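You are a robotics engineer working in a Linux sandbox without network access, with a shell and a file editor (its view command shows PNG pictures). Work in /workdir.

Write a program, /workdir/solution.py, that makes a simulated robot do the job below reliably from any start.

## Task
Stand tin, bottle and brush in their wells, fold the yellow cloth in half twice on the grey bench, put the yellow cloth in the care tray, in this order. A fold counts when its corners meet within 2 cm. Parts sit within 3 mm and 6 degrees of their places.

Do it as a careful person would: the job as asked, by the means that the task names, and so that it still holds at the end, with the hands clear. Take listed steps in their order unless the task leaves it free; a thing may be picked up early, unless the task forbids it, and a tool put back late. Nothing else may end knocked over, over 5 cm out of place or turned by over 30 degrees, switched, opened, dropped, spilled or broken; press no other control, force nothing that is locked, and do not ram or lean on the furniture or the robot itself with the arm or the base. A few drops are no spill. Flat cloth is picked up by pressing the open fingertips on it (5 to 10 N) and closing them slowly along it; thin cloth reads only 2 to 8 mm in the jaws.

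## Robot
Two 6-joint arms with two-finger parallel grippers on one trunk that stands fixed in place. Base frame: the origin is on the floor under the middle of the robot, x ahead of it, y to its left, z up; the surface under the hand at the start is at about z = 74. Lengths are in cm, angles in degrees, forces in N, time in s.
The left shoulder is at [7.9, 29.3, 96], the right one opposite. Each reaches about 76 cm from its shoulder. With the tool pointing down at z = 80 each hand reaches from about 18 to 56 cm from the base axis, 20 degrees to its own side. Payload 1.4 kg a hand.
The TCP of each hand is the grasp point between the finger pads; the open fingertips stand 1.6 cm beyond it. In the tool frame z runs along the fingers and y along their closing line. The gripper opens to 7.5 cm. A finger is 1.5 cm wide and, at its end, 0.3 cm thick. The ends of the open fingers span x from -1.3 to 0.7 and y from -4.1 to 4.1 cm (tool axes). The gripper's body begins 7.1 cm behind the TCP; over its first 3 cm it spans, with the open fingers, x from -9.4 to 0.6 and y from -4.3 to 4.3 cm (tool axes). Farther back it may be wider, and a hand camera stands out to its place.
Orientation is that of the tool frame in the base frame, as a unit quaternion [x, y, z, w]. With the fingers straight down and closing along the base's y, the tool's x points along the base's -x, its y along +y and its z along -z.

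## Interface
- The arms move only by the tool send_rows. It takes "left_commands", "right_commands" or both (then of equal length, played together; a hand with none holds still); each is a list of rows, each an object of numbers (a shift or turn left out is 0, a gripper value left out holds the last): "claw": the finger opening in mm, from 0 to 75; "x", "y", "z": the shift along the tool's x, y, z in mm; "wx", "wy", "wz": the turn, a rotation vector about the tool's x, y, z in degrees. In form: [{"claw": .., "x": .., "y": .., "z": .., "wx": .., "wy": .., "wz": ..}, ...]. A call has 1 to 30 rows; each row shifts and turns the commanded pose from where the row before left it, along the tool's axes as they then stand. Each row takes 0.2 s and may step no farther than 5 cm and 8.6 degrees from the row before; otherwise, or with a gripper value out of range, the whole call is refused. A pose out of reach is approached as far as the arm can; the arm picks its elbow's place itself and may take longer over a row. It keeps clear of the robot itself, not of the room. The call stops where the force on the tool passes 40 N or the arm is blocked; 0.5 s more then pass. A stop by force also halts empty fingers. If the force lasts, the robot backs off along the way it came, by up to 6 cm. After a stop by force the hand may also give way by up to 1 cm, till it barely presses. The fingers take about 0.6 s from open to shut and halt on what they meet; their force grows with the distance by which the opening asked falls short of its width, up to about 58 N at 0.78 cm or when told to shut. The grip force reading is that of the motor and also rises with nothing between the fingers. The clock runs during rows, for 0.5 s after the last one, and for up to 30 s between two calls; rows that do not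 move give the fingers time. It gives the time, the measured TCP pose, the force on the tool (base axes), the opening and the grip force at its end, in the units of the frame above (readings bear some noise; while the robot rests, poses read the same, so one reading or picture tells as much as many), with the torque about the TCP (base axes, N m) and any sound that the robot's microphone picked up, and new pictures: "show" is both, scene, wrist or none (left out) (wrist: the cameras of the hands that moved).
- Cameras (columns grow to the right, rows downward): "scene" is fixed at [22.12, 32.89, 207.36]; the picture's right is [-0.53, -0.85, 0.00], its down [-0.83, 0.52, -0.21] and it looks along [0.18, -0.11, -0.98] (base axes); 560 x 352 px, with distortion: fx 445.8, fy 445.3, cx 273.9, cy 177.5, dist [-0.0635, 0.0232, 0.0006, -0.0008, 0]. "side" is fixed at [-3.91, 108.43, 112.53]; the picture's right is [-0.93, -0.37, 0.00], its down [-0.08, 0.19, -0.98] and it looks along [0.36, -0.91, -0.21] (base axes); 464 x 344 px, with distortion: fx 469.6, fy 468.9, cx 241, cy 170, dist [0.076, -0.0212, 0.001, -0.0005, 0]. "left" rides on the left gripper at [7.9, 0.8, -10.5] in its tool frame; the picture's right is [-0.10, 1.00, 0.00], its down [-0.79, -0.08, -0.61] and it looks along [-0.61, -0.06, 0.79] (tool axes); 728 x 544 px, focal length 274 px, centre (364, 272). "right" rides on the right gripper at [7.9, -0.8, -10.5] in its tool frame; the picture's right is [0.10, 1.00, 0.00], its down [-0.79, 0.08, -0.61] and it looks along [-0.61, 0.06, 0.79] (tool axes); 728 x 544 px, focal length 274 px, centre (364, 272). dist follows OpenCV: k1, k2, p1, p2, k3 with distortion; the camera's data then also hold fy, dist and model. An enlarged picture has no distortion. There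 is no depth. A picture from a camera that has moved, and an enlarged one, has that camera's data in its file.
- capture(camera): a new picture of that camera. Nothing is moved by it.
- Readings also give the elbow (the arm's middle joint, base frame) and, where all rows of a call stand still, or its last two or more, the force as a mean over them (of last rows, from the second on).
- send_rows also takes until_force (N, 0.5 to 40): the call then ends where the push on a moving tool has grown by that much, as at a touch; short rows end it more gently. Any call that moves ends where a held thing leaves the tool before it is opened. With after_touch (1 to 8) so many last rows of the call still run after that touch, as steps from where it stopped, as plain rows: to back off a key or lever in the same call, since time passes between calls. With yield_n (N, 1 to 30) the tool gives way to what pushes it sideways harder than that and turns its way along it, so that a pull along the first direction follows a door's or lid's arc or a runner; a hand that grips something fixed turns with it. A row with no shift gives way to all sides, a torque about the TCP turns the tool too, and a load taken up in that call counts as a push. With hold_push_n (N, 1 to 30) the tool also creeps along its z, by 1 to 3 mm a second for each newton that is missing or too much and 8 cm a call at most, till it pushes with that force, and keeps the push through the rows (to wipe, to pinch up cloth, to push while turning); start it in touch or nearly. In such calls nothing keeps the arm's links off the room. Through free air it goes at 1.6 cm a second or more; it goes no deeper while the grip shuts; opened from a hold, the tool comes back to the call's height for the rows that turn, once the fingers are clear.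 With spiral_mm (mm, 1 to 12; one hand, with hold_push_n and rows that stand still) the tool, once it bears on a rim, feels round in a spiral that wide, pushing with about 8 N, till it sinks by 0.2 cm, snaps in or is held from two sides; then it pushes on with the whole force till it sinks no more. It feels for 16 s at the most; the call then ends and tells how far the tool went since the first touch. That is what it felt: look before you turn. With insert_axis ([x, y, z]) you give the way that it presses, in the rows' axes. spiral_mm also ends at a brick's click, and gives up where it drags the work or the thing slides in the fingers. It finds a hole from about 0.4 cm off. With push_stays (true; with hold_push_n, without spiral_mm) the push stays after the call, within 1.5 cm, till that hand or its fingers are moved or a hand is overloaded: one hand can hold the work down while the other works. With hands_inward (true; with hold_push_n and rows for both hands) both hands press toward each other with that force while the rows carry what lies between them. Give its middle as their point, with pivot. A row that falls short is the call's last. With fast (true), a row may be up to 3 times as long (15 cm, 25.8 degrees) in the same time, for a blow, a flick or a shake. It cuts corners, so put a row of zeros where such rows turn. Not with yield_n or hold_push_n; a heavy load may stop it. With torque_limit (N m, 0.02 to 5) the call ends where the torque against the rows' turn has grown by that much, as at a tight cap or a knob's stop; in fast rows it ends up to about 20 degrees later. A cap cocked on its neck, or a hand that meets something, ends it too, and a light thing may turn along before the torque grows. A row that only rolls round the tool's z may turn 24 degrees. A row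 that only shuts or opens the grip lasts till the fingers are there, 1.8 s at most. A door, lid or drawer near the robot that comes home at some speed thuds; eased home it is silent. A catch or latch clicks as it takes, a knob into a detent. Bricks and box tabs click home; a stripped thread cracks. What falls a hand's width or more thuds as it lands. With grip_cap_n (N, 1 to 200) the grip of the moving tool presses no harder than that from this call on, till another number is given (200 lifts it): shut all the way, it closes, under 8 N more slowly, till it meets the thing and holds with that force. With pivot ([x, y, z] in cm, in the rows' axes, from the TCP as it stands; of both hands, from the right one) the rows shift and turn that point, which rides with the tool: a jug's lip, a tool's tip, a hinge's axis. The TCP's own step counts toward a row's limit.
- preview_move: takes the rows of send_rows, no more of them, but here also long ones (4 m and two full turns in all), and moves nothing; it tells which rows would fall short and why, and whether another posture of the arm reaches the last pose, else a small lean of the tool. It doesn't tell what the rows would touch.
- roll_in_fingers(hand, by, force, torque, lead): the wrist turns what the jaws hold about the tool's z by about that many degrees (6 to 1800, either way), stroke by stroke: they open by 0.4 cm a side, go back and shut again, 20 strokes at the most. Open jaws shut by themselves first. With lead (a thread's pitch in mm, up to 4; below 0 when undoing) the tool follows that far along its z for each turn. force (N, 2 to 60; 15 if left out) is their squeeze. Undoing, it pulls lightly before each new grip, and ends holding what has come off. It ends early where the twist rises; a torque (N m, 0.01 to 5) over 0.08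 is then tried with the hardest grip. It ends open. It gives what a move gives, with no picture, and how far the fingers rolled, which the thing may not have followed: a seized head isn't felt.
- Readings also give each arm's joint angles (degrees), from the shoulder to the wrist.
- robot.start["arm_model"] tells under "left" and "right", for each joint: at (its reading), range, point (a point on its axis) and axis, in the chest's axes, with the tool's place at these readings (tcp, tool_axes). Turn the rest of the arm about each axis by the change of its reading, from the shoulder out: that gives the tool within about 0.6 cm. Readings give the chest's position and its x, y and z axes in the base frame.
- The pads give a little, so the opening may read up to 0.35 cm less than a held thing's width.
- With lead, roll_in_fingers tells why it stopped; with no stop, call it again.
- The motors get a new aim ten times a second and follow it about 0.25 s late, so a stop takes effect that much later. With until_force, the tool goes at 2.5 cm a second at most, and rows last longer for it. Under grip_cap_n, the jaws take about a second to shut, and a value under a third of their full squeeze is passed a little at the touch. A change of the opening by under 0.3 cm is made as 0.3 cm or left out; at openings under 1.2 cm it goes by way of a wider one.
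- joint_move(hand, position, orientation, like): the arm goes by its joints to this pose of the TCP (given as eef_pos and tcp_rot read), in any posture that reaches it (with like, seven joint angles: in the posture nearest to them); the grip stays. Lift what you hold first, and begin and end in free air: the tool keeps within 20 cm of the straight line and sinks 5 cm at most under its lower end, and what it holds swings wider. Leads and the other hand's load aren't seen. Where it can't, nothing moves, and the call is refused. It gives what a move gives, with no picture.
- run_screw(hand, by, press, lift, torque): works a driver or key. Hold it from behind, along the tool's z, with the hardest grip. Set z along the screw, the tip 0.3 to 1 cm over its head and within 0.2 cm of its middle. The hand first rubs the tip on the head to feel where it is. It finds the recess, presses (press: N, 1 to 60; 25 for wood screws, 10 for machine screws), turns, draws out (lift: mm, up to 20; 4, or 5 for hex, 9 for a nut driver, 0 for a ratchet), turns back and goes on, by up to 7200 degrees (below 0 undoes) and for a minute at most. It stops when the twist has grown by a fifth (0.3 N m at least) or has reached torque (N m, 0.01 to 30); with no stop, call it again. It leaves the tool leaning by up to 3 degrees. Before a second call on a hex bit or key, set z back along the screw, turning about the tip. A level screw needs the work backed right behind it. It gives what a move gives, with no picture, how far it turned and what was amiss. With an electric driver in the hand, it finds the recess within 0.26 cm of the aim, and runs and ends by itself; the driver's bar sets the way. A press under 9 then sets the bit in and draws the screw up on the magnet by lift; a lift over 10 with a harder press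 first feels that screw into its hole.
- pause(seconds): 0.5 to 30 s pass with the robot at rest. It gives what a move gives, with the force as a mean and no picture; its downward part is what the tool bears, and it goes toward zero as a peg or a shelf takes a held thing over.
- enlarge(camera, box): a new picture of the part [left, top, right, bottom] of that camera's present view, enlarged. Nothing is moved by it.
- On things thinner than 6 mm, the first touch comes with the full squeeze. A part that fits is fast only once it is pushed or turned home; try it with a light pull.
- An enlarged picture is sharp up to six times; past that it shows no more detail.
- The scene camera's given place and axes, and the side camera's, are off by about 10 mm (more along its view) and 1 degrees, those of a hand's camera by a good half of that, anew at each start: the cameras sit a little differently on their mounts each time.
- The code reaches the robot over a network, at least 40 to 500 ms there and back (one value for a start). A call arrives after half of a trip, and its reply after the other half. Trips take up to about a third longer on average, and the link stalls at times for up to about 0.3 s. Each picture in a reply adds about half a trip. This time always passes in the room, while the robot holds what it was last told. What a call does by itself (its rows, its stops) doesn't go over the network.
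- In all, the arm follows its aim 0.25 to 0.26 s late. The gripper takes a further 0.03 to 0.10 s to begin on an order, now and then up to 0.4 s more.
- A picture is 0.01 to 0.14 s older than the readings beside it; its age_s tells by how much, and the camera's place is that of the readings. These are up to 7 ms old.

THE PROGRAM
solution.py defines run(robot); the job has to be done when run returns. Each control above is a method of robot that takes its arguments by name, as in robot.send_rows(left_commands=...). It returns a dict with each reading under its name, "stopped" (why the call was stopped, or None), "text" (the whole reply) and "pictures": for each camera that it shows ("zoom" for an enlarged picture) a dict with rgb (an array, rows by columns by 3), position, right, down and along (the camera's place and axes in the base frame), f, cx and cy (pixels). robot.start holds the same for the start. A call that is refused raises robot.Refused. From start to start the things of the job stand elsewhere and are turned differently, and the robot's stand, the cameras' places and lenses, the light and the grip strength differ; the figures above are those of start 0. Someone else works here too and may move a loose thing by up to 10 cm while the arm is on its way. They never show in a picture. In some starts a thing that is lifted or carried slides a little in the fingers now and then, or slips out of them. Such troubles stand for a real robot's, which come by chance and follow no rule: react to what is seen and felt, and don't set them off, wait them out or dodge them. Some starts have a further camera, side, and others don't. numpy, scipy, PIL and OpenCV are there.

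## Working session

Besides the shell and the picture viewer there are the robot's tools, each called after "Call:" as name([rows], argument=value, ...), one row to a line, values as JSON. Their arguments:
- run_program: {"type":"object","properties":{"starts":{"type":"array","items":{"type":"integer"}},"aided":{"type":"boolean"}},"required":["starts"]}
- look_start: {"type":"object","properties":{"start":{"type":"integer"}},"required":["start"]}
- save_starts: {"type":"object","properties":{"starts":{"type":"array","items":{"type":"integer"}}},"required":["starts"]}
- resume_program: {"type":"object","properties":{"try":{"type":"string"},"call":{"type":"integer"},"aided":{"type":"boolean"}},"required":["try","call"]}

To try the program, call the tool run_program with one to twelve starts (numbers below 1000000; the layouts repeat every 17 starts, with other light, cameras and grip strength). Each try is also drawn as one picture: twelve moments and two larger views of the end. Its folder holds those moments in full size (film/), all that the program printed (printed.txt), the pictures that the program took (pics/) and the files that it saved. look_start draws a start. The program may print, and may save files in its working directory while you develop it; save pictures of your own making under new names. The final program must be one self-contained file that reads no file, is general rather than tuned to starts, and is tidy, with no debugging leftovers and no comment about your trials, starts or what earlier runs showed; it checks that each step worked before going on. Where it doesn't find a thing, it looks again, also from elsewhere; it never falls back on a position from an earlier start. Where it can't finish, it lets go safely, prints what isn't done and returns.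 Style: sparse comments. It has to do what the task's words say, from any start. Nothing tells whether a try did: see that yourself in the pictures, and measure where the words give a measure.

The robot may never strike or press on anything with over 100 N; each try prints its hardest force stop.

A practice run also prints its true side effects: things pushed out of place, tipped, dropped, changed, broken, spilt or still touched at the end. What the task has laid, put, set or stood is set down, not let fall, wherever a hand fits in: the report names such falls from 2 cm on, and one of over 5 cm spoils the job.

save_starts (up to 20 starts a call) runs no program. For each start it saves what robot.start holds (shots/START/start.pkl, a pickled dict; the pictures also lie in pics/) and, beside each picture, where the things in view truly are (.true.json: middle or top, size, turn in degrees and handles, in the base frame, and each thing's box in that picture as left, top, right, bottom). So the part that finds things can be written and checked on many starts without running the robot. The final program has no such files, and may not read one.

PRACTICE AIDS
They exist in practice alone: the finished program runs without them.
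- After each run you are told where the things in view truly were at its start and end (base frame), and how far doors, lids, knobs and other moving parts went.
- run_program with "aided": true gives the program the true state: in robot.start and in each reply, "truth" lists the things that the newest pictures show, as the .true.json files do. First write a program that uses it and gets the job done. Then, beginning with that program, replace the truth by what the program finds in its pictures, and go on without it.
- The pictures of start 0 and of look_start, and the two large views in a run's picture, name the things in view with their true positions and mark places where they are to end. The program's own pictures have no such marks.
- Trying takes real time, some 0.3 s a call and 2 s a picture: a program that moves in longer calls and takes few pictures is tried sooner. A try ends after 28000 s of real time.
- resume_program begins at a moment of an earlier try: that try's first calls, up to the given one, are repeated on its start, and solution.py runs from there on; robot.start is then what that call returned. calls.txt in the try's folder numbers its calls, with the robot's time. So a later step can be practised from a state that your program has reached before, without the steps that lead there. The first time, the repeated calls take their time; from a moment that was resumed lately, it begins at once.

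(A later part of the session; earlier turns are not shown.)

```bash
cd /workdir && cat src/d_arm.py src/e_rig.py src/h_cloth.py
```

```text
# ---------------------------------------------------------------- the arms

FINGERTIP = np.array([0.1, 0.0, 1.6])
FINGER_BACK = np.array([[0.65, 0.31, 1.3], [0.64, 0.74, -1.1], [0.65, 2.355, -5.0]])
FINGER_FRONT = np.array([[-0.74, 0, 1.3], [-1.98, 0, -0.2], [-3.12, 0, -2.2], [-4.03, 0, -3.6]])
FINGER_END = np.array([[0.64, 0.1, 1.6], [0.64, 0.2, 1.6]])
MOUNT_DOUBT = np.array([0.5, 0.5, 0.5, 0.35, 0.35, 0.9])


def tip_pose(point, rotation):
    """The tool pose that puts the middle of the fingertips at this point."""
    return frame(rotation, np.asarray(point) - rotation @ FINGERTIP)


def tip_of(pose):
    return apply(pose, FINGERTIP)


def finger_edges(opening):
    model = []
    for side in (-1, 1):
        mirror = np.array([1, side, 1])
        for line, outward, count in ((FINGER_BACK, (0, 1, 0), 9), (FINGER_FRONT, (0, -1, 0), 4), (FINGER_END, UP, 4)):
            line = (line + [0, opening / 2, 0]) * mirror
            for start, end in zip(line, line[1:]):
                points = np.linspace(start, end, count + 2)[1:-1]
                model.append(edges(points, unit(end - start), outward * mirror, (0.15, 0.15, 0.15)))
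    return np.concatenate(model)


def hand_blocks(opening):
    """Convex pieces that cover the gripper, in the tool's frame."""
    blocks = [np.array([[x, y, z] for x in (-9.5, 0.9) for y in (-6.3, 6.3) for z in (-5.4, -14)])]
    tip = [[0.85, -0.15, 1.8], [0.85, 0.5, 1.8], [-0.8, -0.15, 1.8], [-0.8, 0.5, 1.8]]
    waist = [[0.85, -0.15, -1.1], [0.85, 0.95, -1.1], [-2.8, -0.15, -1.1], [-2.8, 0.95, -1.1]]
    root = [[0.85, -0.15, -6.0], [0.85, 3.0, -6.0], [-6.2, -0.15, -6.0], [-6.2, 3.0, -6.0]]
    for piece in (tip + waist, waist + root):
        blocks += [(np.array(piece) + [0, opening / 2, 0]) * [1, side, 1] for side in (-1, 1)]
    return blocks


@functools.lru_cache(None)
def hand_points(opening):
    """Points on the fingers, the body and the camera, in the tool's frame."""
    lines = [[[10, -3, -9.5], [10, 2, -9.5], [7, 2, -9.5], [7, -3, -9.5], [10, -3, -9.5]],
             [[-9.4, -4.3, -7.1], [-9.4, 4.3, -7.1], [0.6, 4.3, -7.1], [0.6, -4.3, -7.1], [-9.4, -4.3, -7.1]]]
    finger = np.array([[0.65, 2.4, -5], [0.65, 0.75, -1.1], [0.7, 0.35, 1.6], [-0.8, 0.35, 1.6], [-2, 0.4, -0.1], [-6.2, 2, -6]])
    lines += [(finger + [0, opening / 2, 0]) * [1, side, 1] for side in (-1, 1)]
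    lines += [[[-9.4, y, -10], [0.6, y, -10]] for y in (-6.3, 6.3)]
    return np.concatenate([np.linspace(start, end, int(norm(end - start)) + 2)
                           for line in map(np.array, lines) for start, end in zip(line, line[1:])])


class Arm:
    """One arm's geometry, and how its true pose differs from the pose that it reads."""

    # Joint offsets, the base's turn and shift, and the camera's turn and shift on its mount.
    USUAL = np.r_[np.zeros(6), 0.1, -0.7, 0.1, 0, 0, -0.2, np.zeros(6)]
    DOUBT = np.r_[0.5, 0.6, 0.6, 4.0, 2.0, 3.0, 0.25, 0.6, 1.5, 3.0, 3.0, 0.6]
    PLAY = np.array([0.15, 0.15, 0.15, 0.2, 0.2, 0.2])
    SAG = np.array([0, 0, 0, 0.07, 0.1, 0])
    # How far each joint stays behind its aim by friction.
    LAG = np.array([0.15, 1.1, 0.65, 0.55, 0.65, 0.5])

    def __init__(self, name, start):
        self.name, self.side = name, 1.0 if name == "left" else -1.0
        self.foot = np.array(start["arm_model"][name]["point"][0]) + start["chest position"]
        self.shoulder_height = start["arm_model"][name]["point"][1][2] + start["chest position"][2]
        self.update(start)
        self.restart(self.read)
        self.mount = inverse(self.read) @ stated_pose(start["pictures"][name])
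        self.errors = self.USUAL.copy()
        self.mount_guess, self.mount_weight = np.zeros(6), np.diag(1 / MOUNT_DOUBT)
        self.sightings = []

    def update(self, reply):
        self.read = frame(Rotation.from_quat(reply[self.name + "_tcp_rot"]).as_matrix(), reply[self.name + "_eef_pos"])
        self.opening = reply[self.name + "_grip_width"]
        self.squeezing = reply[self.name + "_gripper_force"] > 10
        self.force = np.array(reply[self.name + "_ft_force"])
        self.torque = np.array(reply[self.name + "_ft_torque"])

    def restart(self, read):
        """Takes the robot's aim to be this pose. The goal is where the reading is meant to be."""
        self.aim, self.goal, self.lead = read, read, np.zeros(6)

    def joints(self, pose):
        """The six joints' angles, axes and places for a tool pose as read."""
        wrist, along = apply(pose, [-4.43, 0, -16.6]), pose[:3, 2]
        swing = bearing(wrist - self.foot)
        ahead, across = np.r_[heading(swing), 0], np.r_[heading(swing + 90), 0]
        nose = unit(np.cross(along, across))
        knuckle = wrist + 7.4 * np.cross(nose, across)
        shoulder = np.r_[self.foot[:2] + 2.0 * ahead[:2], self.shoulder_height]
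        out, up = (knuckle - shoulder) @ ahead, knuckle[2] - shoulder[2]
        bend = np.arccos(np.clip((out ** 2 + up ** 2 - 26.4 ** 2 - 25.22 ** 2) / (2 * 26.4 * 25.22), -1, 1))
        lift = np.arctan2(out, up) - np.arctan2(25.22 * np.sin(bend), 26.4 + 25.22 * np.cos(bend))
        elbow = shoulder + 26.4 * (np.sin(lift) * ahead + np.cos(lift) * UP)
        pitch = np.arctan2(-nose[2], nose @ ahead) + np.pi - lift - bend
        roll = np.arctan2(-pose[:3, 0] @ np.cross(nose, along), -pose[:3, 0] @ nose)
        angles = np.degrees([np.radians(swing), lift, bend, pitch, np.arcsin(along @ across), roll])
        angles += [0, 0, 13.76, -13.76, 0, 0]
        return angles, [UP, across, across, across, nose, -along], [self.foot, shoulder, elbow, knuckle, wrist, wrist]

    def angles(self, pose):
        return self.joints(pose)[0]

    def turned(self, pose, angles, sag=np.zeros(6)):
        """The pose after the joints have turned by these angles, and given way to the hand's weight."""
        _, axes, places = self.joints(pose)
        weight, total = apply(pose, [-4.2, 0, -12.5]), np.eye(4)
        for axis, place, angle, give in zip(axes, places, angles, sag):
            lever = weight - place
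            total = total @ about(place, np.r_[axis * (angle + give * (lever[0] * axis[1] - lever[1] * axis[0])), 0, 0, 0])
        return total @ pose

    def as_true(self, read, errors):
        return about(self.foot, errors[6:12]) @ self.turned(read, errors[:6], self.SAG)

    @property
    def pose(self):
        return self.as_true(self.read, self.errors)

    @property
    def camera_on_tool(self):
        return self.mount @ about(np.zeros(3), self.errors[12:])

    def as_read(self, pose):
        read = pose
        for _ in range(3):
            read = read @ inverse(self.as_true(read, self.errors)) @ pose
        return frame(nearest_rotation(read[:3, :3]), read[:3, 3])

    def reaches(self, pose, margin=1.0):
        swing, lift, bend, pitch, yaw, roll = self.angles(self.as_read(pose))
        return (22 + 14 * margin < bend < 174 - 6 * margin and abs(pitch) < 87 - 5 * margin
                and abs(roll) < 116 - 8 * margin and abs(yaw) < 60 and lift > -40 and abs(swing) < 100)

    def aim_for(self, pose):
        """The aim that brings the tool on to this true pose, each joint being led against its friction."""
        read = self.as_read(pose)
        self.lead = np.clip(self.lead + 4 * (self.angles(read) - self.angles(self.goal)), -self.LAG, self.LAG)
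        self.goal = read
        return self.turned(read, self.lead)

    def corrected_aim(self):
        """The aim that takes out what each joint still misses of the goal."""
        miss = self.angles(self.goal) - self.angles(self.read)
        way = np.sign(miss)
        lead = way * np.clip(way * (self.lead + miss), 0.6 * self.LAG, self.LAG + 1.0)
        self.lead = np.where(np.abs(miss) > 0.1, lead, self.lead)
        return self.turned(self.goal, self.lead)

    def miss(self):
        """How far the tool is from its goal, in cm and in degrees."""
        change = change_of(self.read[:3, 3], self.goal @ inverse(self.read))
        return norm(change[3:]), norm(change[:3])

    def row_to(self, aim):
        step = inverse(self.aim) @ aim
        share = min(1.0, 4.9 / max(norm(step[:3, 3]), 1e-9), 8.5 / max(norm(turn_vector(step[:3, :3])), 1e-9))
        step = between(np.eye(4), step, share)
        self.aim = self.aim @ step
        values = np.r_[10 * step[:3, 3], turn_vector(step[:3, :3])]
        return dict(zip(("x", "y", "z", "wx", "wy", "wz"), values.round(4).tolist()))

    def arc_to(self, pose):
        """The path to a pose along which all joints turn evenly."""
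        angles = self.angles(self.as_read(pose)) - self.angles(self.goal)
        return [self.as_true(self.turned(self.goal, share * angles), self.errors) for share in (0.2, 0.4, 0.6, 0.8)] + [pose]

    def toward(self, place):
        return bearing(np.asarray(place)[:2] - self.foot[:2])

    def fit_fingers(self, view, opening):
        """Finds the camera's place on its mount from the outline of the fingers."""
        view.pose = np.eye(4)
        model, pivot = finger_edges(opening), self.mount[:3, 3]
        fits = []
        for x, y, z in np.mgrid[-0.5:0.6:0.5, -0.5:0.6:0.5, -1.4:1.5:1.4].reshape(3, -1).T:
            guess = inverse(self.mount @ frame(place=[x, y, z]))
            fits.append(Fit(view, guess, lambda eye: model, [0.6] * 3 + [1.0] * 3, (14, 9, 6, 4, 3, 3), pivot))
        best = max(fits, key=lambda fit: fit.hits)
        if best.share < 0.6:
            return False
        self.mount_guess = change_of(np.zeros(3), inverse(self.mount) @ inverse(best.pose))
        self.mount_weight = np.diag(1 / np.array([0.2, 0.3, 0.3, 0.06, 0.06, 0.08]))
        self.calibrate()
        return True

    def add_sighting(self, read, camera, fit, guess, pivot):
        """Notes where a fit of the tray puts the camera at this reading."""
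        _, axes, places = self.joints(read)
        to_tray = inverse(guess)
        play = np.array([change_of(pivot, to_tray @ about(place, np.r_[axis * angle, 0, 0, 0]) @ guess)
                         for axis, place, angle in zip(axes, places, self.PLAY)])
        spread = np.linalg.inv(fit.information + 1e-3 * np.eye(6)) + play.T @ play + 0.03 ** 2 * np.eye(6)
        self.sightings.append((read, camera, guess, pivot, np.linalg.cholesky(np.linalg.inv(spread)).T))
        self.calibrate()

    def calibrate(self):
        def misses(errors):
            on_tool = self.mount @ about(np.zeros(3), errors[12:])
            out = [(errors - self.USUAL)[:12] / self.DOUBT, self.mount_weight @ (errors[12:] - self.mount_guess)]
            for read, camera, tray, pivot, weight in self.sightings[:6] + self.sightings[6:][-6:]:
                expected = self.as_true(read, errors) @ on_tool
                out.append(weight @ change_of(pivot, inverse(tray) @ expected @ inverse(camera) @ tray))
            return np.concatenate(out)

        self.errors = least_squares(misses, self.errors, loss="soft_l1", f_scale=2.5, max_nfev=4).x


def stated_pose(picture):
    axes = np.array([picture["right"], picture["down"], picture["along"]], float).T
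    return frame(nearest_rotation(axes), picture["position"])


# ---------------------------------------------------------------- moving and looking

OUT_OF_REACH, LOST_HOLD = "out of reach", "left the tool"


class Rig:
    """The robot, moved along paths of true poses."""

    def __init__(self, robot):
        self.robot = robot
        self.arms = self.left, self.right = Arm("left", robot.start), Arm("right", robot.start)
        self.tray = self.overhead = None
        self.parts = make_parts()

    def note(self, reply):
        for arm in self.arms:
            arm.update(reply)

    def play(self, aims, openings=None, **options):
        """Sends the arms through their aims and openings, row by row. Returns why it stopped, or None."""
        for first in range(0, len(next(iter(aims.values()))), 30):
            commands = {}
            for arm, poses in aims.items():
                rows = [arm.row_to(pose) for pose in poses[first:first + 30]]
                for row, opening in zip(rows, (openings or {}).get(arm, [])[first:]):
                    row["claw"] = round(min(10 * float(opening), 75.0), 2)
                commands[arm.name + "_commands"] = rows
            reply = self.robot.send_rows(**commands, **options)
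            self.note(reply)
            stopped = reply["stopped"] or (OUT_OF_REACH if OUT_OF_REACH in reply["text"] else None)
            if stopped:
                for arm in aims:
                    arm.restart(arm.read)
                return stopped
        return None

    def move(self, paths, step=3.0, rest=3, opening=None, tries=3, **options):
        """Moves the arms in step along straight lines through their lists of poses, going on after a harmless stop."""
        rows = {arm: [arm.as_true(arm.goal, arm.errors)] for arm in paths}
        for poses in zip(*paths.values()):
            changes = [inverse(rows[arm][-1]) @ pose for arm, pose in zip(paths, poses)]
            count = max(max(norm(c[:3, 3]) / step, norm(turn_vector(c[:3, :3])) / 6.5) for c in changes)
            for arm, pose in zip(paths, poses):
                rows[arm] += [between(rows[arm][-1], pose, share) for share in np.linspace(0, 1, int(count) + 2)[1:]]
        passed = 0
        for _ in range(tries):
            rows = {arm: poses[passed + 1:] or poses[-1:] for arm, poses in rows.items()}
            aims = {arm: [arm.aim_for(pose) for pose in poses + poses[-1:] * rest] for arm, poses in rows.items()}
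            stopped = self.play(aims, None if opening is None else dict.fromkeys(paths, [opening]), **options)
            if not stopped or not (OUT_OF_REACH in stopped or LOST_HOLD in stopped):
                break
            passed = 1 + np.argmin(sum(np.linalg.norm(np.array(poses)[:, :3, 3] - arm.pose[:3, 3], axis=1)
                                       for arm, poses in rows.items()))
        return stopped

    def settle(self, arms, near=0.15, level=0.35, tries=4):
        """Brings the tools to their goals, to so many cm and degrees."""
        for _ in range(tries):
            off = [arm for arm in arms if (np.array(arm.miss()) > (near, level)).any()]
            if not off or self.play({arm: [arm.corrected_aim()] * 3 for arm in off}):
                break

    def grip(self, arms, openings, **options):
        """Sets the fingers to these openings, one after the other."""
        return self.play({arm: [arm.aim] * len(openings) for arm in arms}, {arm: openings for arm in arms}, **options)

    def jump(self, arm, pose):
        """Goes through free air by the joints, which also makes the robot's aim known."""
        read = arm.as_read(pose)
        swing, lift, bend, pitch, yaw, roll = arm.angles(read)
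        like = [-arm.side * swing, lift, 0.0, bend, pitch, 90 + arm.side * yaw, arm.side * roll]
        try:
            self.note(self.robot.joint_move(hand=arm.name, position=read[:3, 3].tolist(), like=[float(a) for a in like],
                                            orientation=Rotation.from_matrix(read[:3, :3]).as_quat().tolist()))
        except self.robot.Refused:
            self.move({arm: arm.arc_to(pose)}, step=4.0)
            return
        arm.restart(read)
        self.play({arm: [read] * 2})

    def look(self, arm):
        view = View(self.robot.capture(camera=arm.name)["pictures"][arm.name], arm.pose @ arm.camera_on_tool)
        for block in hand_blocks(arm.opening):
            view.hide(block, arm.pose)
        return view

    def overview(self, middle, half):
        """An enlarged view, from the scene camera, of the bench around a place."""
        picture, pose = self.overhead
        whole = View(picture, pose)
        around = whole.pixels(middle + half * np.c_[heading(np.arange(0, 360, 30)).T, np.zeros(12)])
        box = np.r_[np.clip(around.min(0), 0, whole.size - 20), np.clip(around.max(0), 20, whole.size)]
        return View(self.robot.enlarge(camera="scene", box=[int(v) for v in box])["pictures"]["zoom"], pose)

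    def sight_tray(self, arm, view):
        """Calibrates the arm on the tray in this view, and corrects the view's pose."""
        eye = apply(inverse(self.tray), view.pose[:3, 3])
        doubt = np.array([4.0, 4.0, 4.0, 2.5, 2.5, 1.2]) / (1 + len(arm.sightings[:5]))
        guess = self.tray if len(arm.sightings) > 4 else align_tray(view, self.tray, eye, doubt)
        fit = Fit(view, guess, tray_edges, [2, 2, 2, 1, 1, 1], (12, 8, 5, 3, 3), eye)
        if fit.hits < 120 or fit.share < 0.45:
            return False
        view.pose = self.tray @ inverse(fit.pose) @ view.pose
        arm.add_sighting(arm.read, view.pose, fit, self.tray, eye)
        return True


def within_reach(arm, place, yaw, lean, roll=0.0):
    """The pose nearest to this one that the arm reaches, by leaning more or else staying short."""
    inward = unit(np.r_[arm.foot[:2] - place[:2], 0])
    for short in np.arange(0, 40, 2.0):
        for extra in np.arange(0, max(36 - lean, 1), 5.0):
            pose = frame(pointing(yaw, lean + extra) @ turn([roll, 0, 0]), place + short * inward)
            if arm.reaches(pose):
                return pose
    raise Unfinished("no pose within the %s arm's reach" % arm.name)


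def carried(arm, rotation, point):
    """The pose with the fingertips at this point that leans least from this rotation to be in reach."""
    axis = np.r_[heading(arm.toward(point) + 90), 0]
    for margin in (1.0, 0.2):
        for lean in sorted(np.arange(-20, 51, 2.5), key=lambda lean: abs(lean - 0.1)):
            pose = tip_pose(point, turn(-lean * axis) @ rotation)
            if arm.reaches(pose, margin):
                return pose
    raise Unfinished("a place is out of the %s arm's reach" % arm.name)


def park(rig, arm):
    swing = 70 if arm is rig.left else -35
    pose = frame(pointing(swing, 10), np.r_[arm.foot[:2] + 23 * heading(swing), BENCH + 22])
    if norm(arm.pose[:3, 3] - pose[:3, 3]) > 4:
        rig.jump(arm, pose)


def locate_tray(rig):
    for attempt in range(3):
        picture = rig.robot.capture(camera="scene")["pictures"]["scene"]
        matrix = np.array([[picture["f"], 0, picture["cx"]], [0, picture.get("fy", picture["f"]), picture["cy"]], [0, 0, 1]])
        square = np.array([matrix[0], [0, picture["f"], picture["cy"]], matrix[2]])
        straight = cv2.undistort(np.asarray(picture["rgb"]), matrix, np.array(picture.get("dist", np.zeros(5))), None, square)
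        view = View(dict(picture, rgb=straight), stated_pose(picture))
        fit = Fit(view, search_tray(view), tray_edges, [1, 1, 3, 1, 1, 1], (5, 4, 3, 2, 2))
        if fit.share > 0.3:
            rig.tray = flat(*fit.pose[:2, 3], bearing(fit.pose[:3, 0]))
            rig.overhead = picture, rig.tray @ inverse(fit.pose) @ view.pose
            return
        for arm in rig.arms:
            park(rig, arm)
    raise Unfinished("the tray was not found")


def find_tray_again(rig):
    for arm in rig.arms:
        park(rig, arm)
    view = rig.overview(rig.tray[:3, 3], 35)
    fit = Fit(view, search_tray(view), tray_edges, [0.3, 0.3, 3, 1, 1, 0.2], (9, 6, 4, 3, 3))
    if fit.share < 0.3:
        raise Unfinished("the tray was not found")
    rig.tray = flat(*fit.pose[:2, 3], bearing(fit.pose[:3, 0]))


def tray_in(rig, view):
    """The tray's pose as a hand's camera sees it from close by, or None."""
    eye = apply(inverse(rig.tray), view.pose[:3, 3])

    def best_from(guess):
        starts = [guess @ flat(*step * axis, 0, 0) for axis in np.eye(2) for step in (-1.2, -0.6, 0.6, 1.2)] + [guess]
        return max((Fit(view, start, tray_edges, [0.7, 0.7, 1, 0.5, 0.5, 0.3], (12, 8, 5, 3, 3), eye) for start in starts),
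                   key=lambda fit: fit.hits)

    fit = best_from(rig.tray)
    if fit.share < 0.75:
        guess = align_tray(view, rig.tray, np.zeros(3), np.array([0.2, 0.2, 4, 2, 2, 0.1]))
        fit = max(fit, best_from(guess), key=lambda fit: fit.hits)
    if fit.hits < 40 or fit.share < 0.55:
        return None
    if norm((fit.pose - rig.tray)[:2, 3]) > 0.9:
        rig.tray = flat(*fit.pose[:2, 3], bearing(fit.pose[:3, 0]))
    return fit.pose


# Poses for calibration: the tool's place from the tray's middle, its yaw, lean and roll.
SURVEY = {
    "right": [(-8, -5, 20, 10, 25, 0), (-5, -12, 15, 65, 15, 8), (4, -6, 15, 5, 25, -8), (-6, 4, 15, -35, 20, 0),
              (-12, -8, 14, 15, 35, 0), (0, -6, 14, -10, 0, 0), (-4, -6, 17, 40, 30, -6), (-8, -2, 15, -15, 20, 8)],
    "left": [(-6, 8, 20, -55, 30, 0), (-12, 10, 14, -30, 35, 8), (2, 12, 14, -100, 25, -8), (-14, -2, 15, 0, 25, 0),
             (-2, 22, 12, -85, 30, 0), (-12, 16, 11, -10, 5, 0), (-6, 10, 16, -70, 30, 6), (-10, 6, 14, -20, 25, -6)],
}


def survey(rig, arm):
    """Calibrates an arm from pictures of the tray and of its own fingers."""
    brightest = None
    for x, y, height, yaw, lean, roll in SURVEY[arm.name]:
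        rig.jump(arm, within_reach(arm, rig.tray[:3, 3] + [x, y, height], yaw, lean, roll))
        view = rig.look(arm)
        rig.sight_tray(arm, view)
        brightest = view.rgb if brightest is None else np.maximum(brightest, view.rgb)
        if len(arm.sightings) == 6:
            break
    if len(arm.sightings) < 4:
        raise Unfinished("the %s arm could not be calibrated" % arm.name)
    view.rgb, view.hidden = brightest, np.zeros_like(view.hidden)
    arm.fit_fingers(view, arm.opening)


# ---------------------------------------------------------------- seeing the cloth and the bench

def outlines(view, mask, blocked, z):
    """The outlines of a mask's patches on a level, largest first, without their blocked parts."""
    mask = cv2.morphologyEx((mask & (view.hidden == 0)).astype(np.uint8), cv2.MORPH_OPEN, np.ones((3, 3), np.uint8))
    contours = cv2.findContours(mask, cv2.RETR_EXTERNAL, cv2.CHAIN_APPROX_NONE)[0]
    blocked = np.pad((view.hidden | blocked)[1:-1, 1:-1], 1, constant_values=1)
    blocked = cv2.dilate(blocked, np.ones((5, 5), np.uint8))
    patches = []
    for contour in sorted(contours, key=cv2.contourArea, reverse=True)[:5]:
        pixels = contour[blocked[contour[:, 0, 1], contour[:, 0, 0]] == 0, 0]
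        points = view.on_level(pixels, z)
        points = points[(apply(inverse(view.pose), points)[:, 2] > 0) & (np.abs(points[:, :2] - (45, 15)) < 55).all(1)]
        if len(points) > 30:
            points[:, 2] = BENCH
            patches.append(points[np.unique(np.rint(points / 0.15), axis=0, return_index=True)[1]])
    return patches


def cloth_patches(view, height=0.15):
    return outlines(view, is_yellow(view.rgb), False, BENCH + height)


def cloth_outline(view, height=0.15):
    return (cloth_patches(view, height) + [np.zeros((0, 3))])[0]


def fit_side(outline, start, end, width):
    """The straight part of an outline near a line, as a point and a direction, or None."""
    middle, along = (start + end) / 2, unit(end - start)
    across = np.cross(UP, along)
    run, off = (outline - middle) @ along, (outline - middle) @ across
    near = (np.abs(run) < norm(end - start) / 2) & (np.abs(off) < width)
    run, off = run[near], off[near]
    if len(run) < 12:
        return None
    slopes, offsets = np.mgrid[-0.3:0.31:0.02, -width:width:0.1].reshape(2, -1)
    votes = np.maximum(1 - ((off - slopes[:, None] * run - offsets[:, None]) / 0.35) ** 2, 0).sum(1)
    best = (votes * (1 - np.abs(slopes))).argmax()
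    close = np.abs(off - slopes[best] * run - offsets[best]) < 0.4
    if close.sum() < 12 or np.ptp(run[close]) < 2:
        return None
    slope, offset = np.polyfit(run[close], off[close], 1)
    return middle + offset * across, unit(along + slope * across)


def crossing(first, second):
    (point, along), (other, way) = first, second
    return point + along * np.cross(other - point, way)[2] / np.cross(along, way)[2]


def bench_edge(view, start, end, width):
    """The bench's edge near a line, as a point and a direction, or None."""
    cloth = cv2.dilate(is_yellow(view.rgb).astype(np.uint8), np.ones((7, 7), np.uint8))
    patches = outlines(view, (view.rgb.min(-1) > 0.52) | (cloth > 0), cloth, BENCH)
    return fit_side(patches[0], start, end, width) if patches else None


def cloth_corner(view, guess, outward, radius, height=0.15):
    """The cloth's outermost corner near a guess, or None."""
    outline = cloth_outline(view, height)
    near = outline[np.linalg.norm(outline - guess, axis=1) < radius]
    if len(near) < 15:
        return None
    corner = near[(near @ outward).argmax()]
    around = outline[np.linalg.norm(outline - corner, axis=1) < 2.5] - corner
    aside = around @ np.cross(UP, outward)
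    return corner if aside.min() < -1 and aside.max() > 1 and (around @ outward).max() < 0.2 else None


class Sheet:
    """A four-sided outline. Its corners are near left, near right, far right and far left, seen along a bearing."""

    def __init__(self, outline, ahead=0.0):
        box = cv2.boxPoints(cv2.minAreaRect(outline[:, :2].astype(np.float32))).astype(float)
        order = np.argsort([(bearing(corner - box.mean(0)) - 90 - ahead) % 360 for corner in box])
        box = np.c_[box, np.full(4, BENCH)][order]
        lines = list(zip(box, np.roll(box, -1, 0)))
        fits = [fit_side(outline, start, end, 2.0) for start, end in lines]
        sides, self.whole = [fit or (start, unit(end - start)) for fit, (start, end) in zip(fits, lines)], all(fits)
        self.corners = a, b, c, d = np.array([crossing(sides[k - 1], sides[k]) for k in range(4)])
        self.middle, self.outline = self.corners.mean(0), outline
        self.length, self.width = norm(b + c - a - d) / 2, norm(c + d - a - b) / 2
        self.right = unit(b + c - a - d)
        self.far = np.cross(UP, self.right)

    def measures(self, length, width, within):
        return self.whole and abs(self.length - length) < within and abs(self.width - width) < within
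```

```bash
cd /workdir && cat dev/tile.py; for s in 102 103 104 106 108 111; do ls runs/073_start$s/pics/*.png | tail -8 | xargs -n1 basename | tr '\n' ' '; echo; done; tail -5 runs/073_start113/calls.txt; ls runs/073_start113/pics/*.png | tail -9
```

```text
import sys,glob,cv2,numpy as np
# tile.py cols width files...
c,W=int(sys.argv[1]),int(sys.argv[2]); ims=[]
for g in sys.argv[3:]:
    im=cv2.imread(g); H=int(W*im.shape[0]/im.shape[1]) if not ims else ims[0].shape[0]
    im=cv2.resize(im,(W,H),interpolation=cv2.INTER_AREA); cv2.putText(im,g.split('/')[1].split('start')[-1]+':'+g.split('/')[-1][:-4],(3,14),0,0.5,(255,0,255),1); ims.append(im)
ims+=[ims[0]*0]*(-len(ims)%c)
cv2.imwrite('t.png',np.vstack([np.hstack(ims[i:i+c]) for i in range(0,len(ims),c)]))
303_left.png 308_left.png 323_left.png 325_left.png 347_left.png 376_right.png 382_right.png 411_right.png 
297_left.png 320_left.png 350_right.png 352_right.png 359_right.png 381_right.png 387_right.png 411_right.png 
291_left.png 308_left.png 310_left.png 331_left.png 361_right.png 363_right.png 369_right.png 394_right.png 
305_left.png 322_left.png 324_left.png 347_left.png 376_right.png 378_right.png 385_right.png 410_right.png 
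283_left.png 297_left.png 299_left.png 322_left.png 350_right.png 352_right.png 359_right.png 387_right.png 
274_left.png 279_left.png 295_left.png 297_left.png 320_left.png 348_right.png 354_right.png 380_right.png 
161 270.3 s joint_move
162 271.7 s send_rows
163 272.3 s capture
164 275.4 s joint_move
165 276.8 s send_rows
runs/073_start113/pics/166_right.png
runs/073_start113/pics/173_left.png
runs/073_start113/pics/176_left.png
runs/073_start113/pics/180_left.png
runs/073_start113/pics/183_left.png
runs/073_start113/pics/186_left.png
runs/073_start113/pics/190_left.png
runs/073_start113/pics/193_left.png
runs/073_start113/pics/196_left.png
```

```bash
cd /workdir && P=runs/073_start; python3 dev/tile.py 4 480 ${P}106/pics/{322_left,324_left,347_left,376_right}.png ${P}104/pics/{308_left,310_left,331_left,361_right}.png ${P}108/pics/{297_left,299_left,322_left,350_right}.png ${P}102/pics/{325_left,347_left,376_right,411_right}.png
```

```text
(no output)
```

View /workdir/t.png

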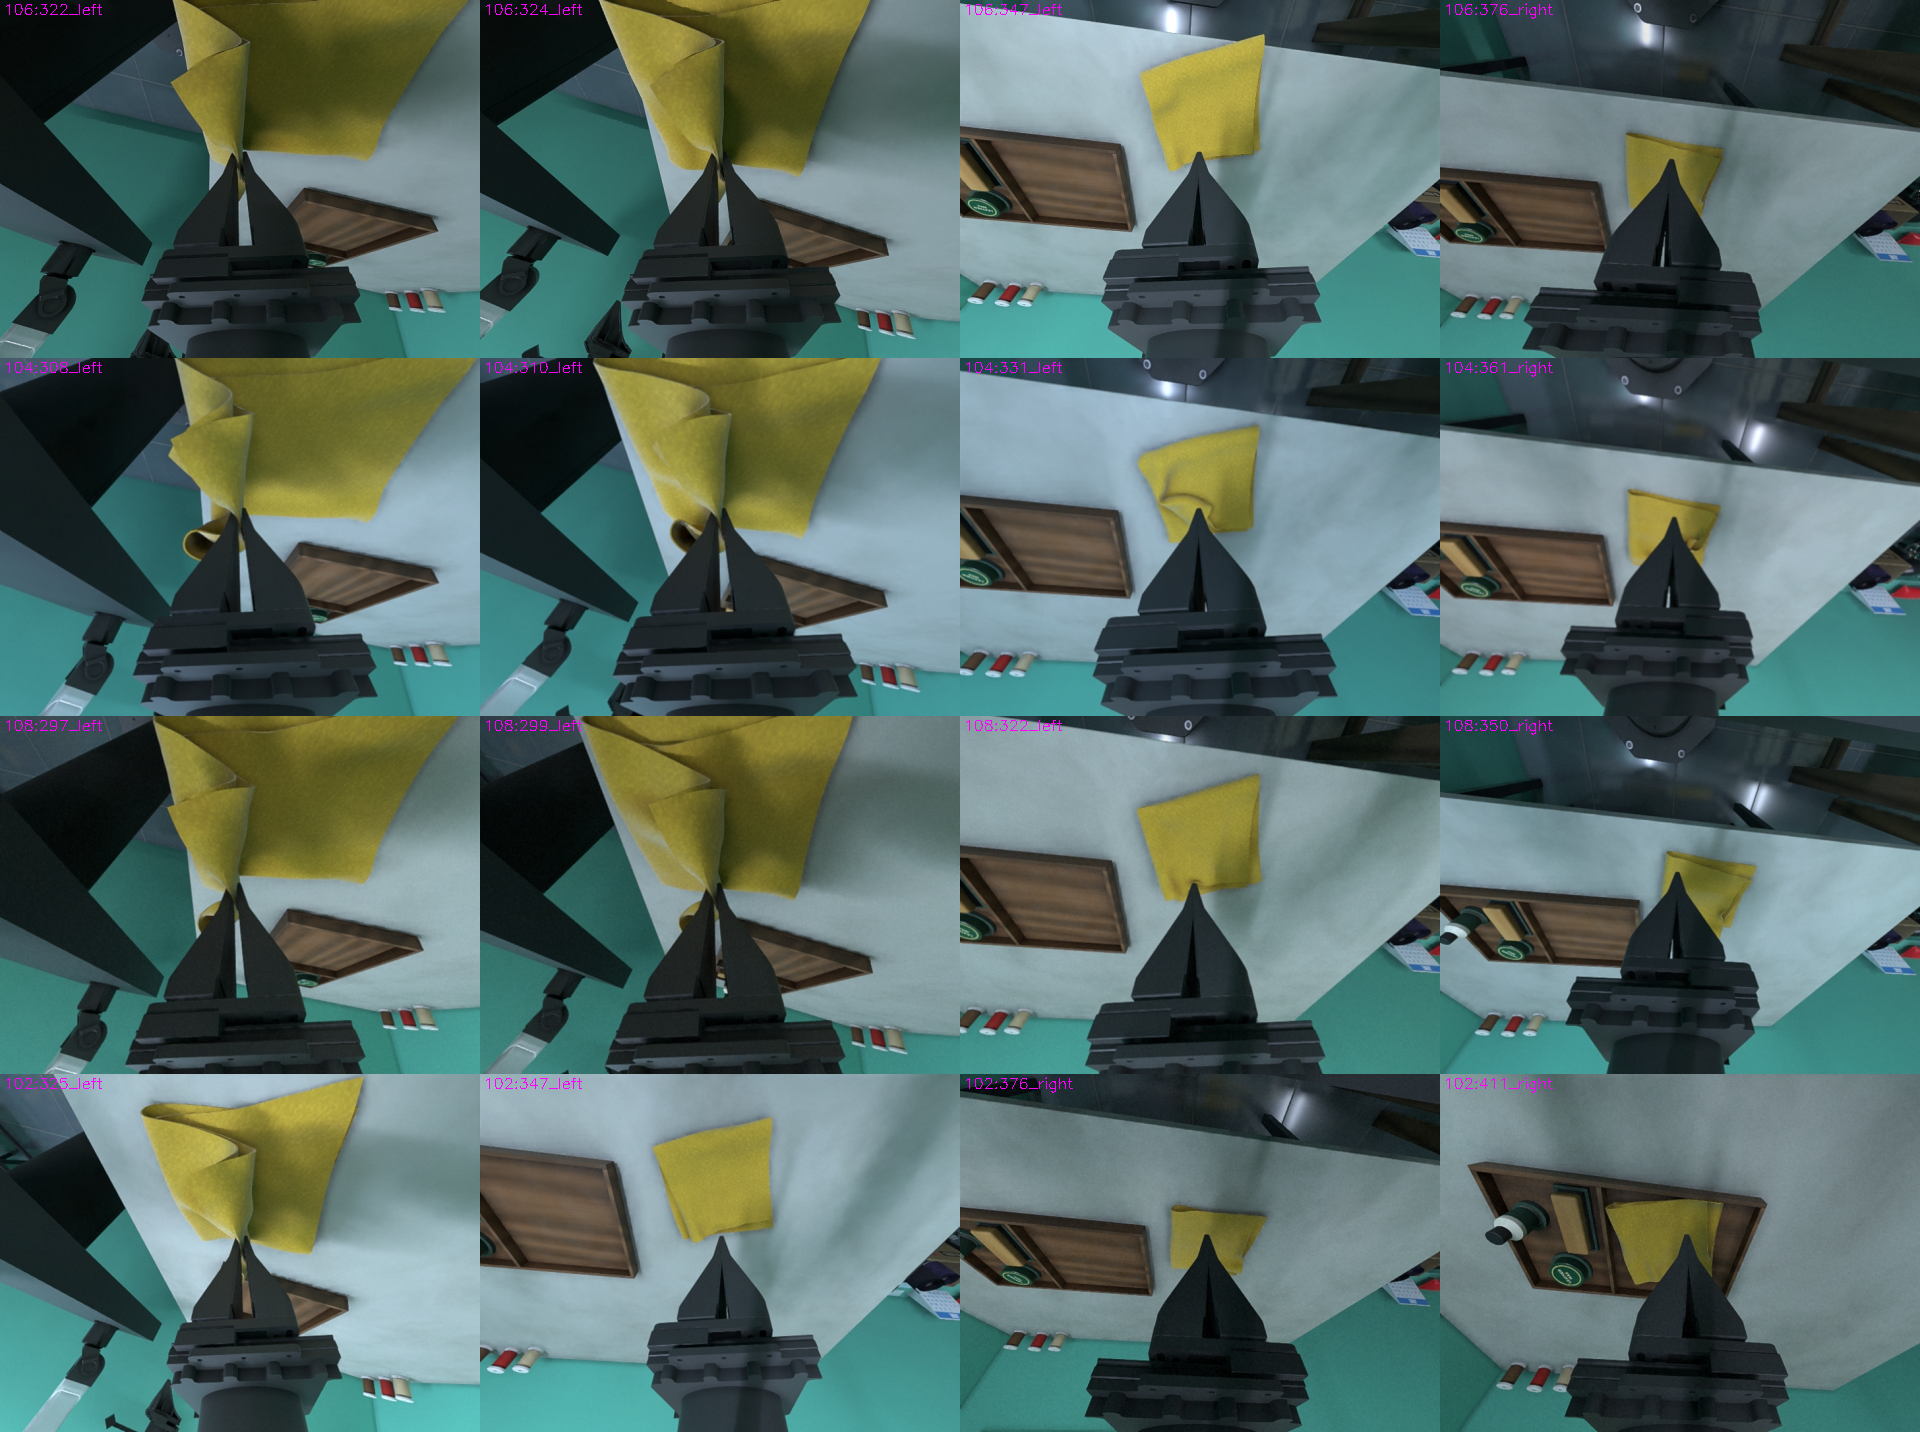

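```bash
cd /workdir && cat > dev/crop.py <<'EOF'
import sys,cv2,numpy as np
# crop.py cols size files... : crops around the largest yellow patch
c,W=int(sys.argv[1]),int(sys.argv[2]); ims=[]
for g in sys.argv[3:]:
    im=cv2.imread(g); b,gr,r=[im[...,i].astype(int) for i in range(3)]
    m=((r>1.6*b)&(gr>1.6*b)&(gr>0.75*r)&(r>50)).astype(np.uint8)
    n,l,st,ce=cv2.connectedComponentsWithStats(m); k=1+st[1:,4].argmax(); x,y,w,h=st[k,:4]
    s=max(w,h)//2+15; p=cv2.copyMakeBorder(im,400,400,400,400,0); cx,cy=x+w//2+400,y+h//2+400
    im=cv2.resize(p[cy-s:cy+s,cx-s:cx+s],(W,W),interpolation=cv2.INTER_CUBIC); im=np.clip(im*1.3,0,255).astype(np.uint8)
    cv2.putText(im,g.split('/')[1].split('start')[-1]+':'+g.split('/')[-1][:-4],(3,14),0,0.5,(255,0,255),1); ims.append(im)
ims+=[ims[0]*0]*(-len(ims)%c)
cv2.imwrite('t.png',np.vstack([np.hstack(ims[i:i+c]) for i in range(0,len(ims),c)]))
EOF
P=runs/073_start; python3 dev/crop.py 4 450 ${P}106/pics/{347_left,376_right,378_right,410_right}.png ${P}104/pics/{331_left,361_right,363_right,394_right}.png ${P}108/pics/{322_left,350_right,352_right,387_right}.png
```

```text
(no output)
```

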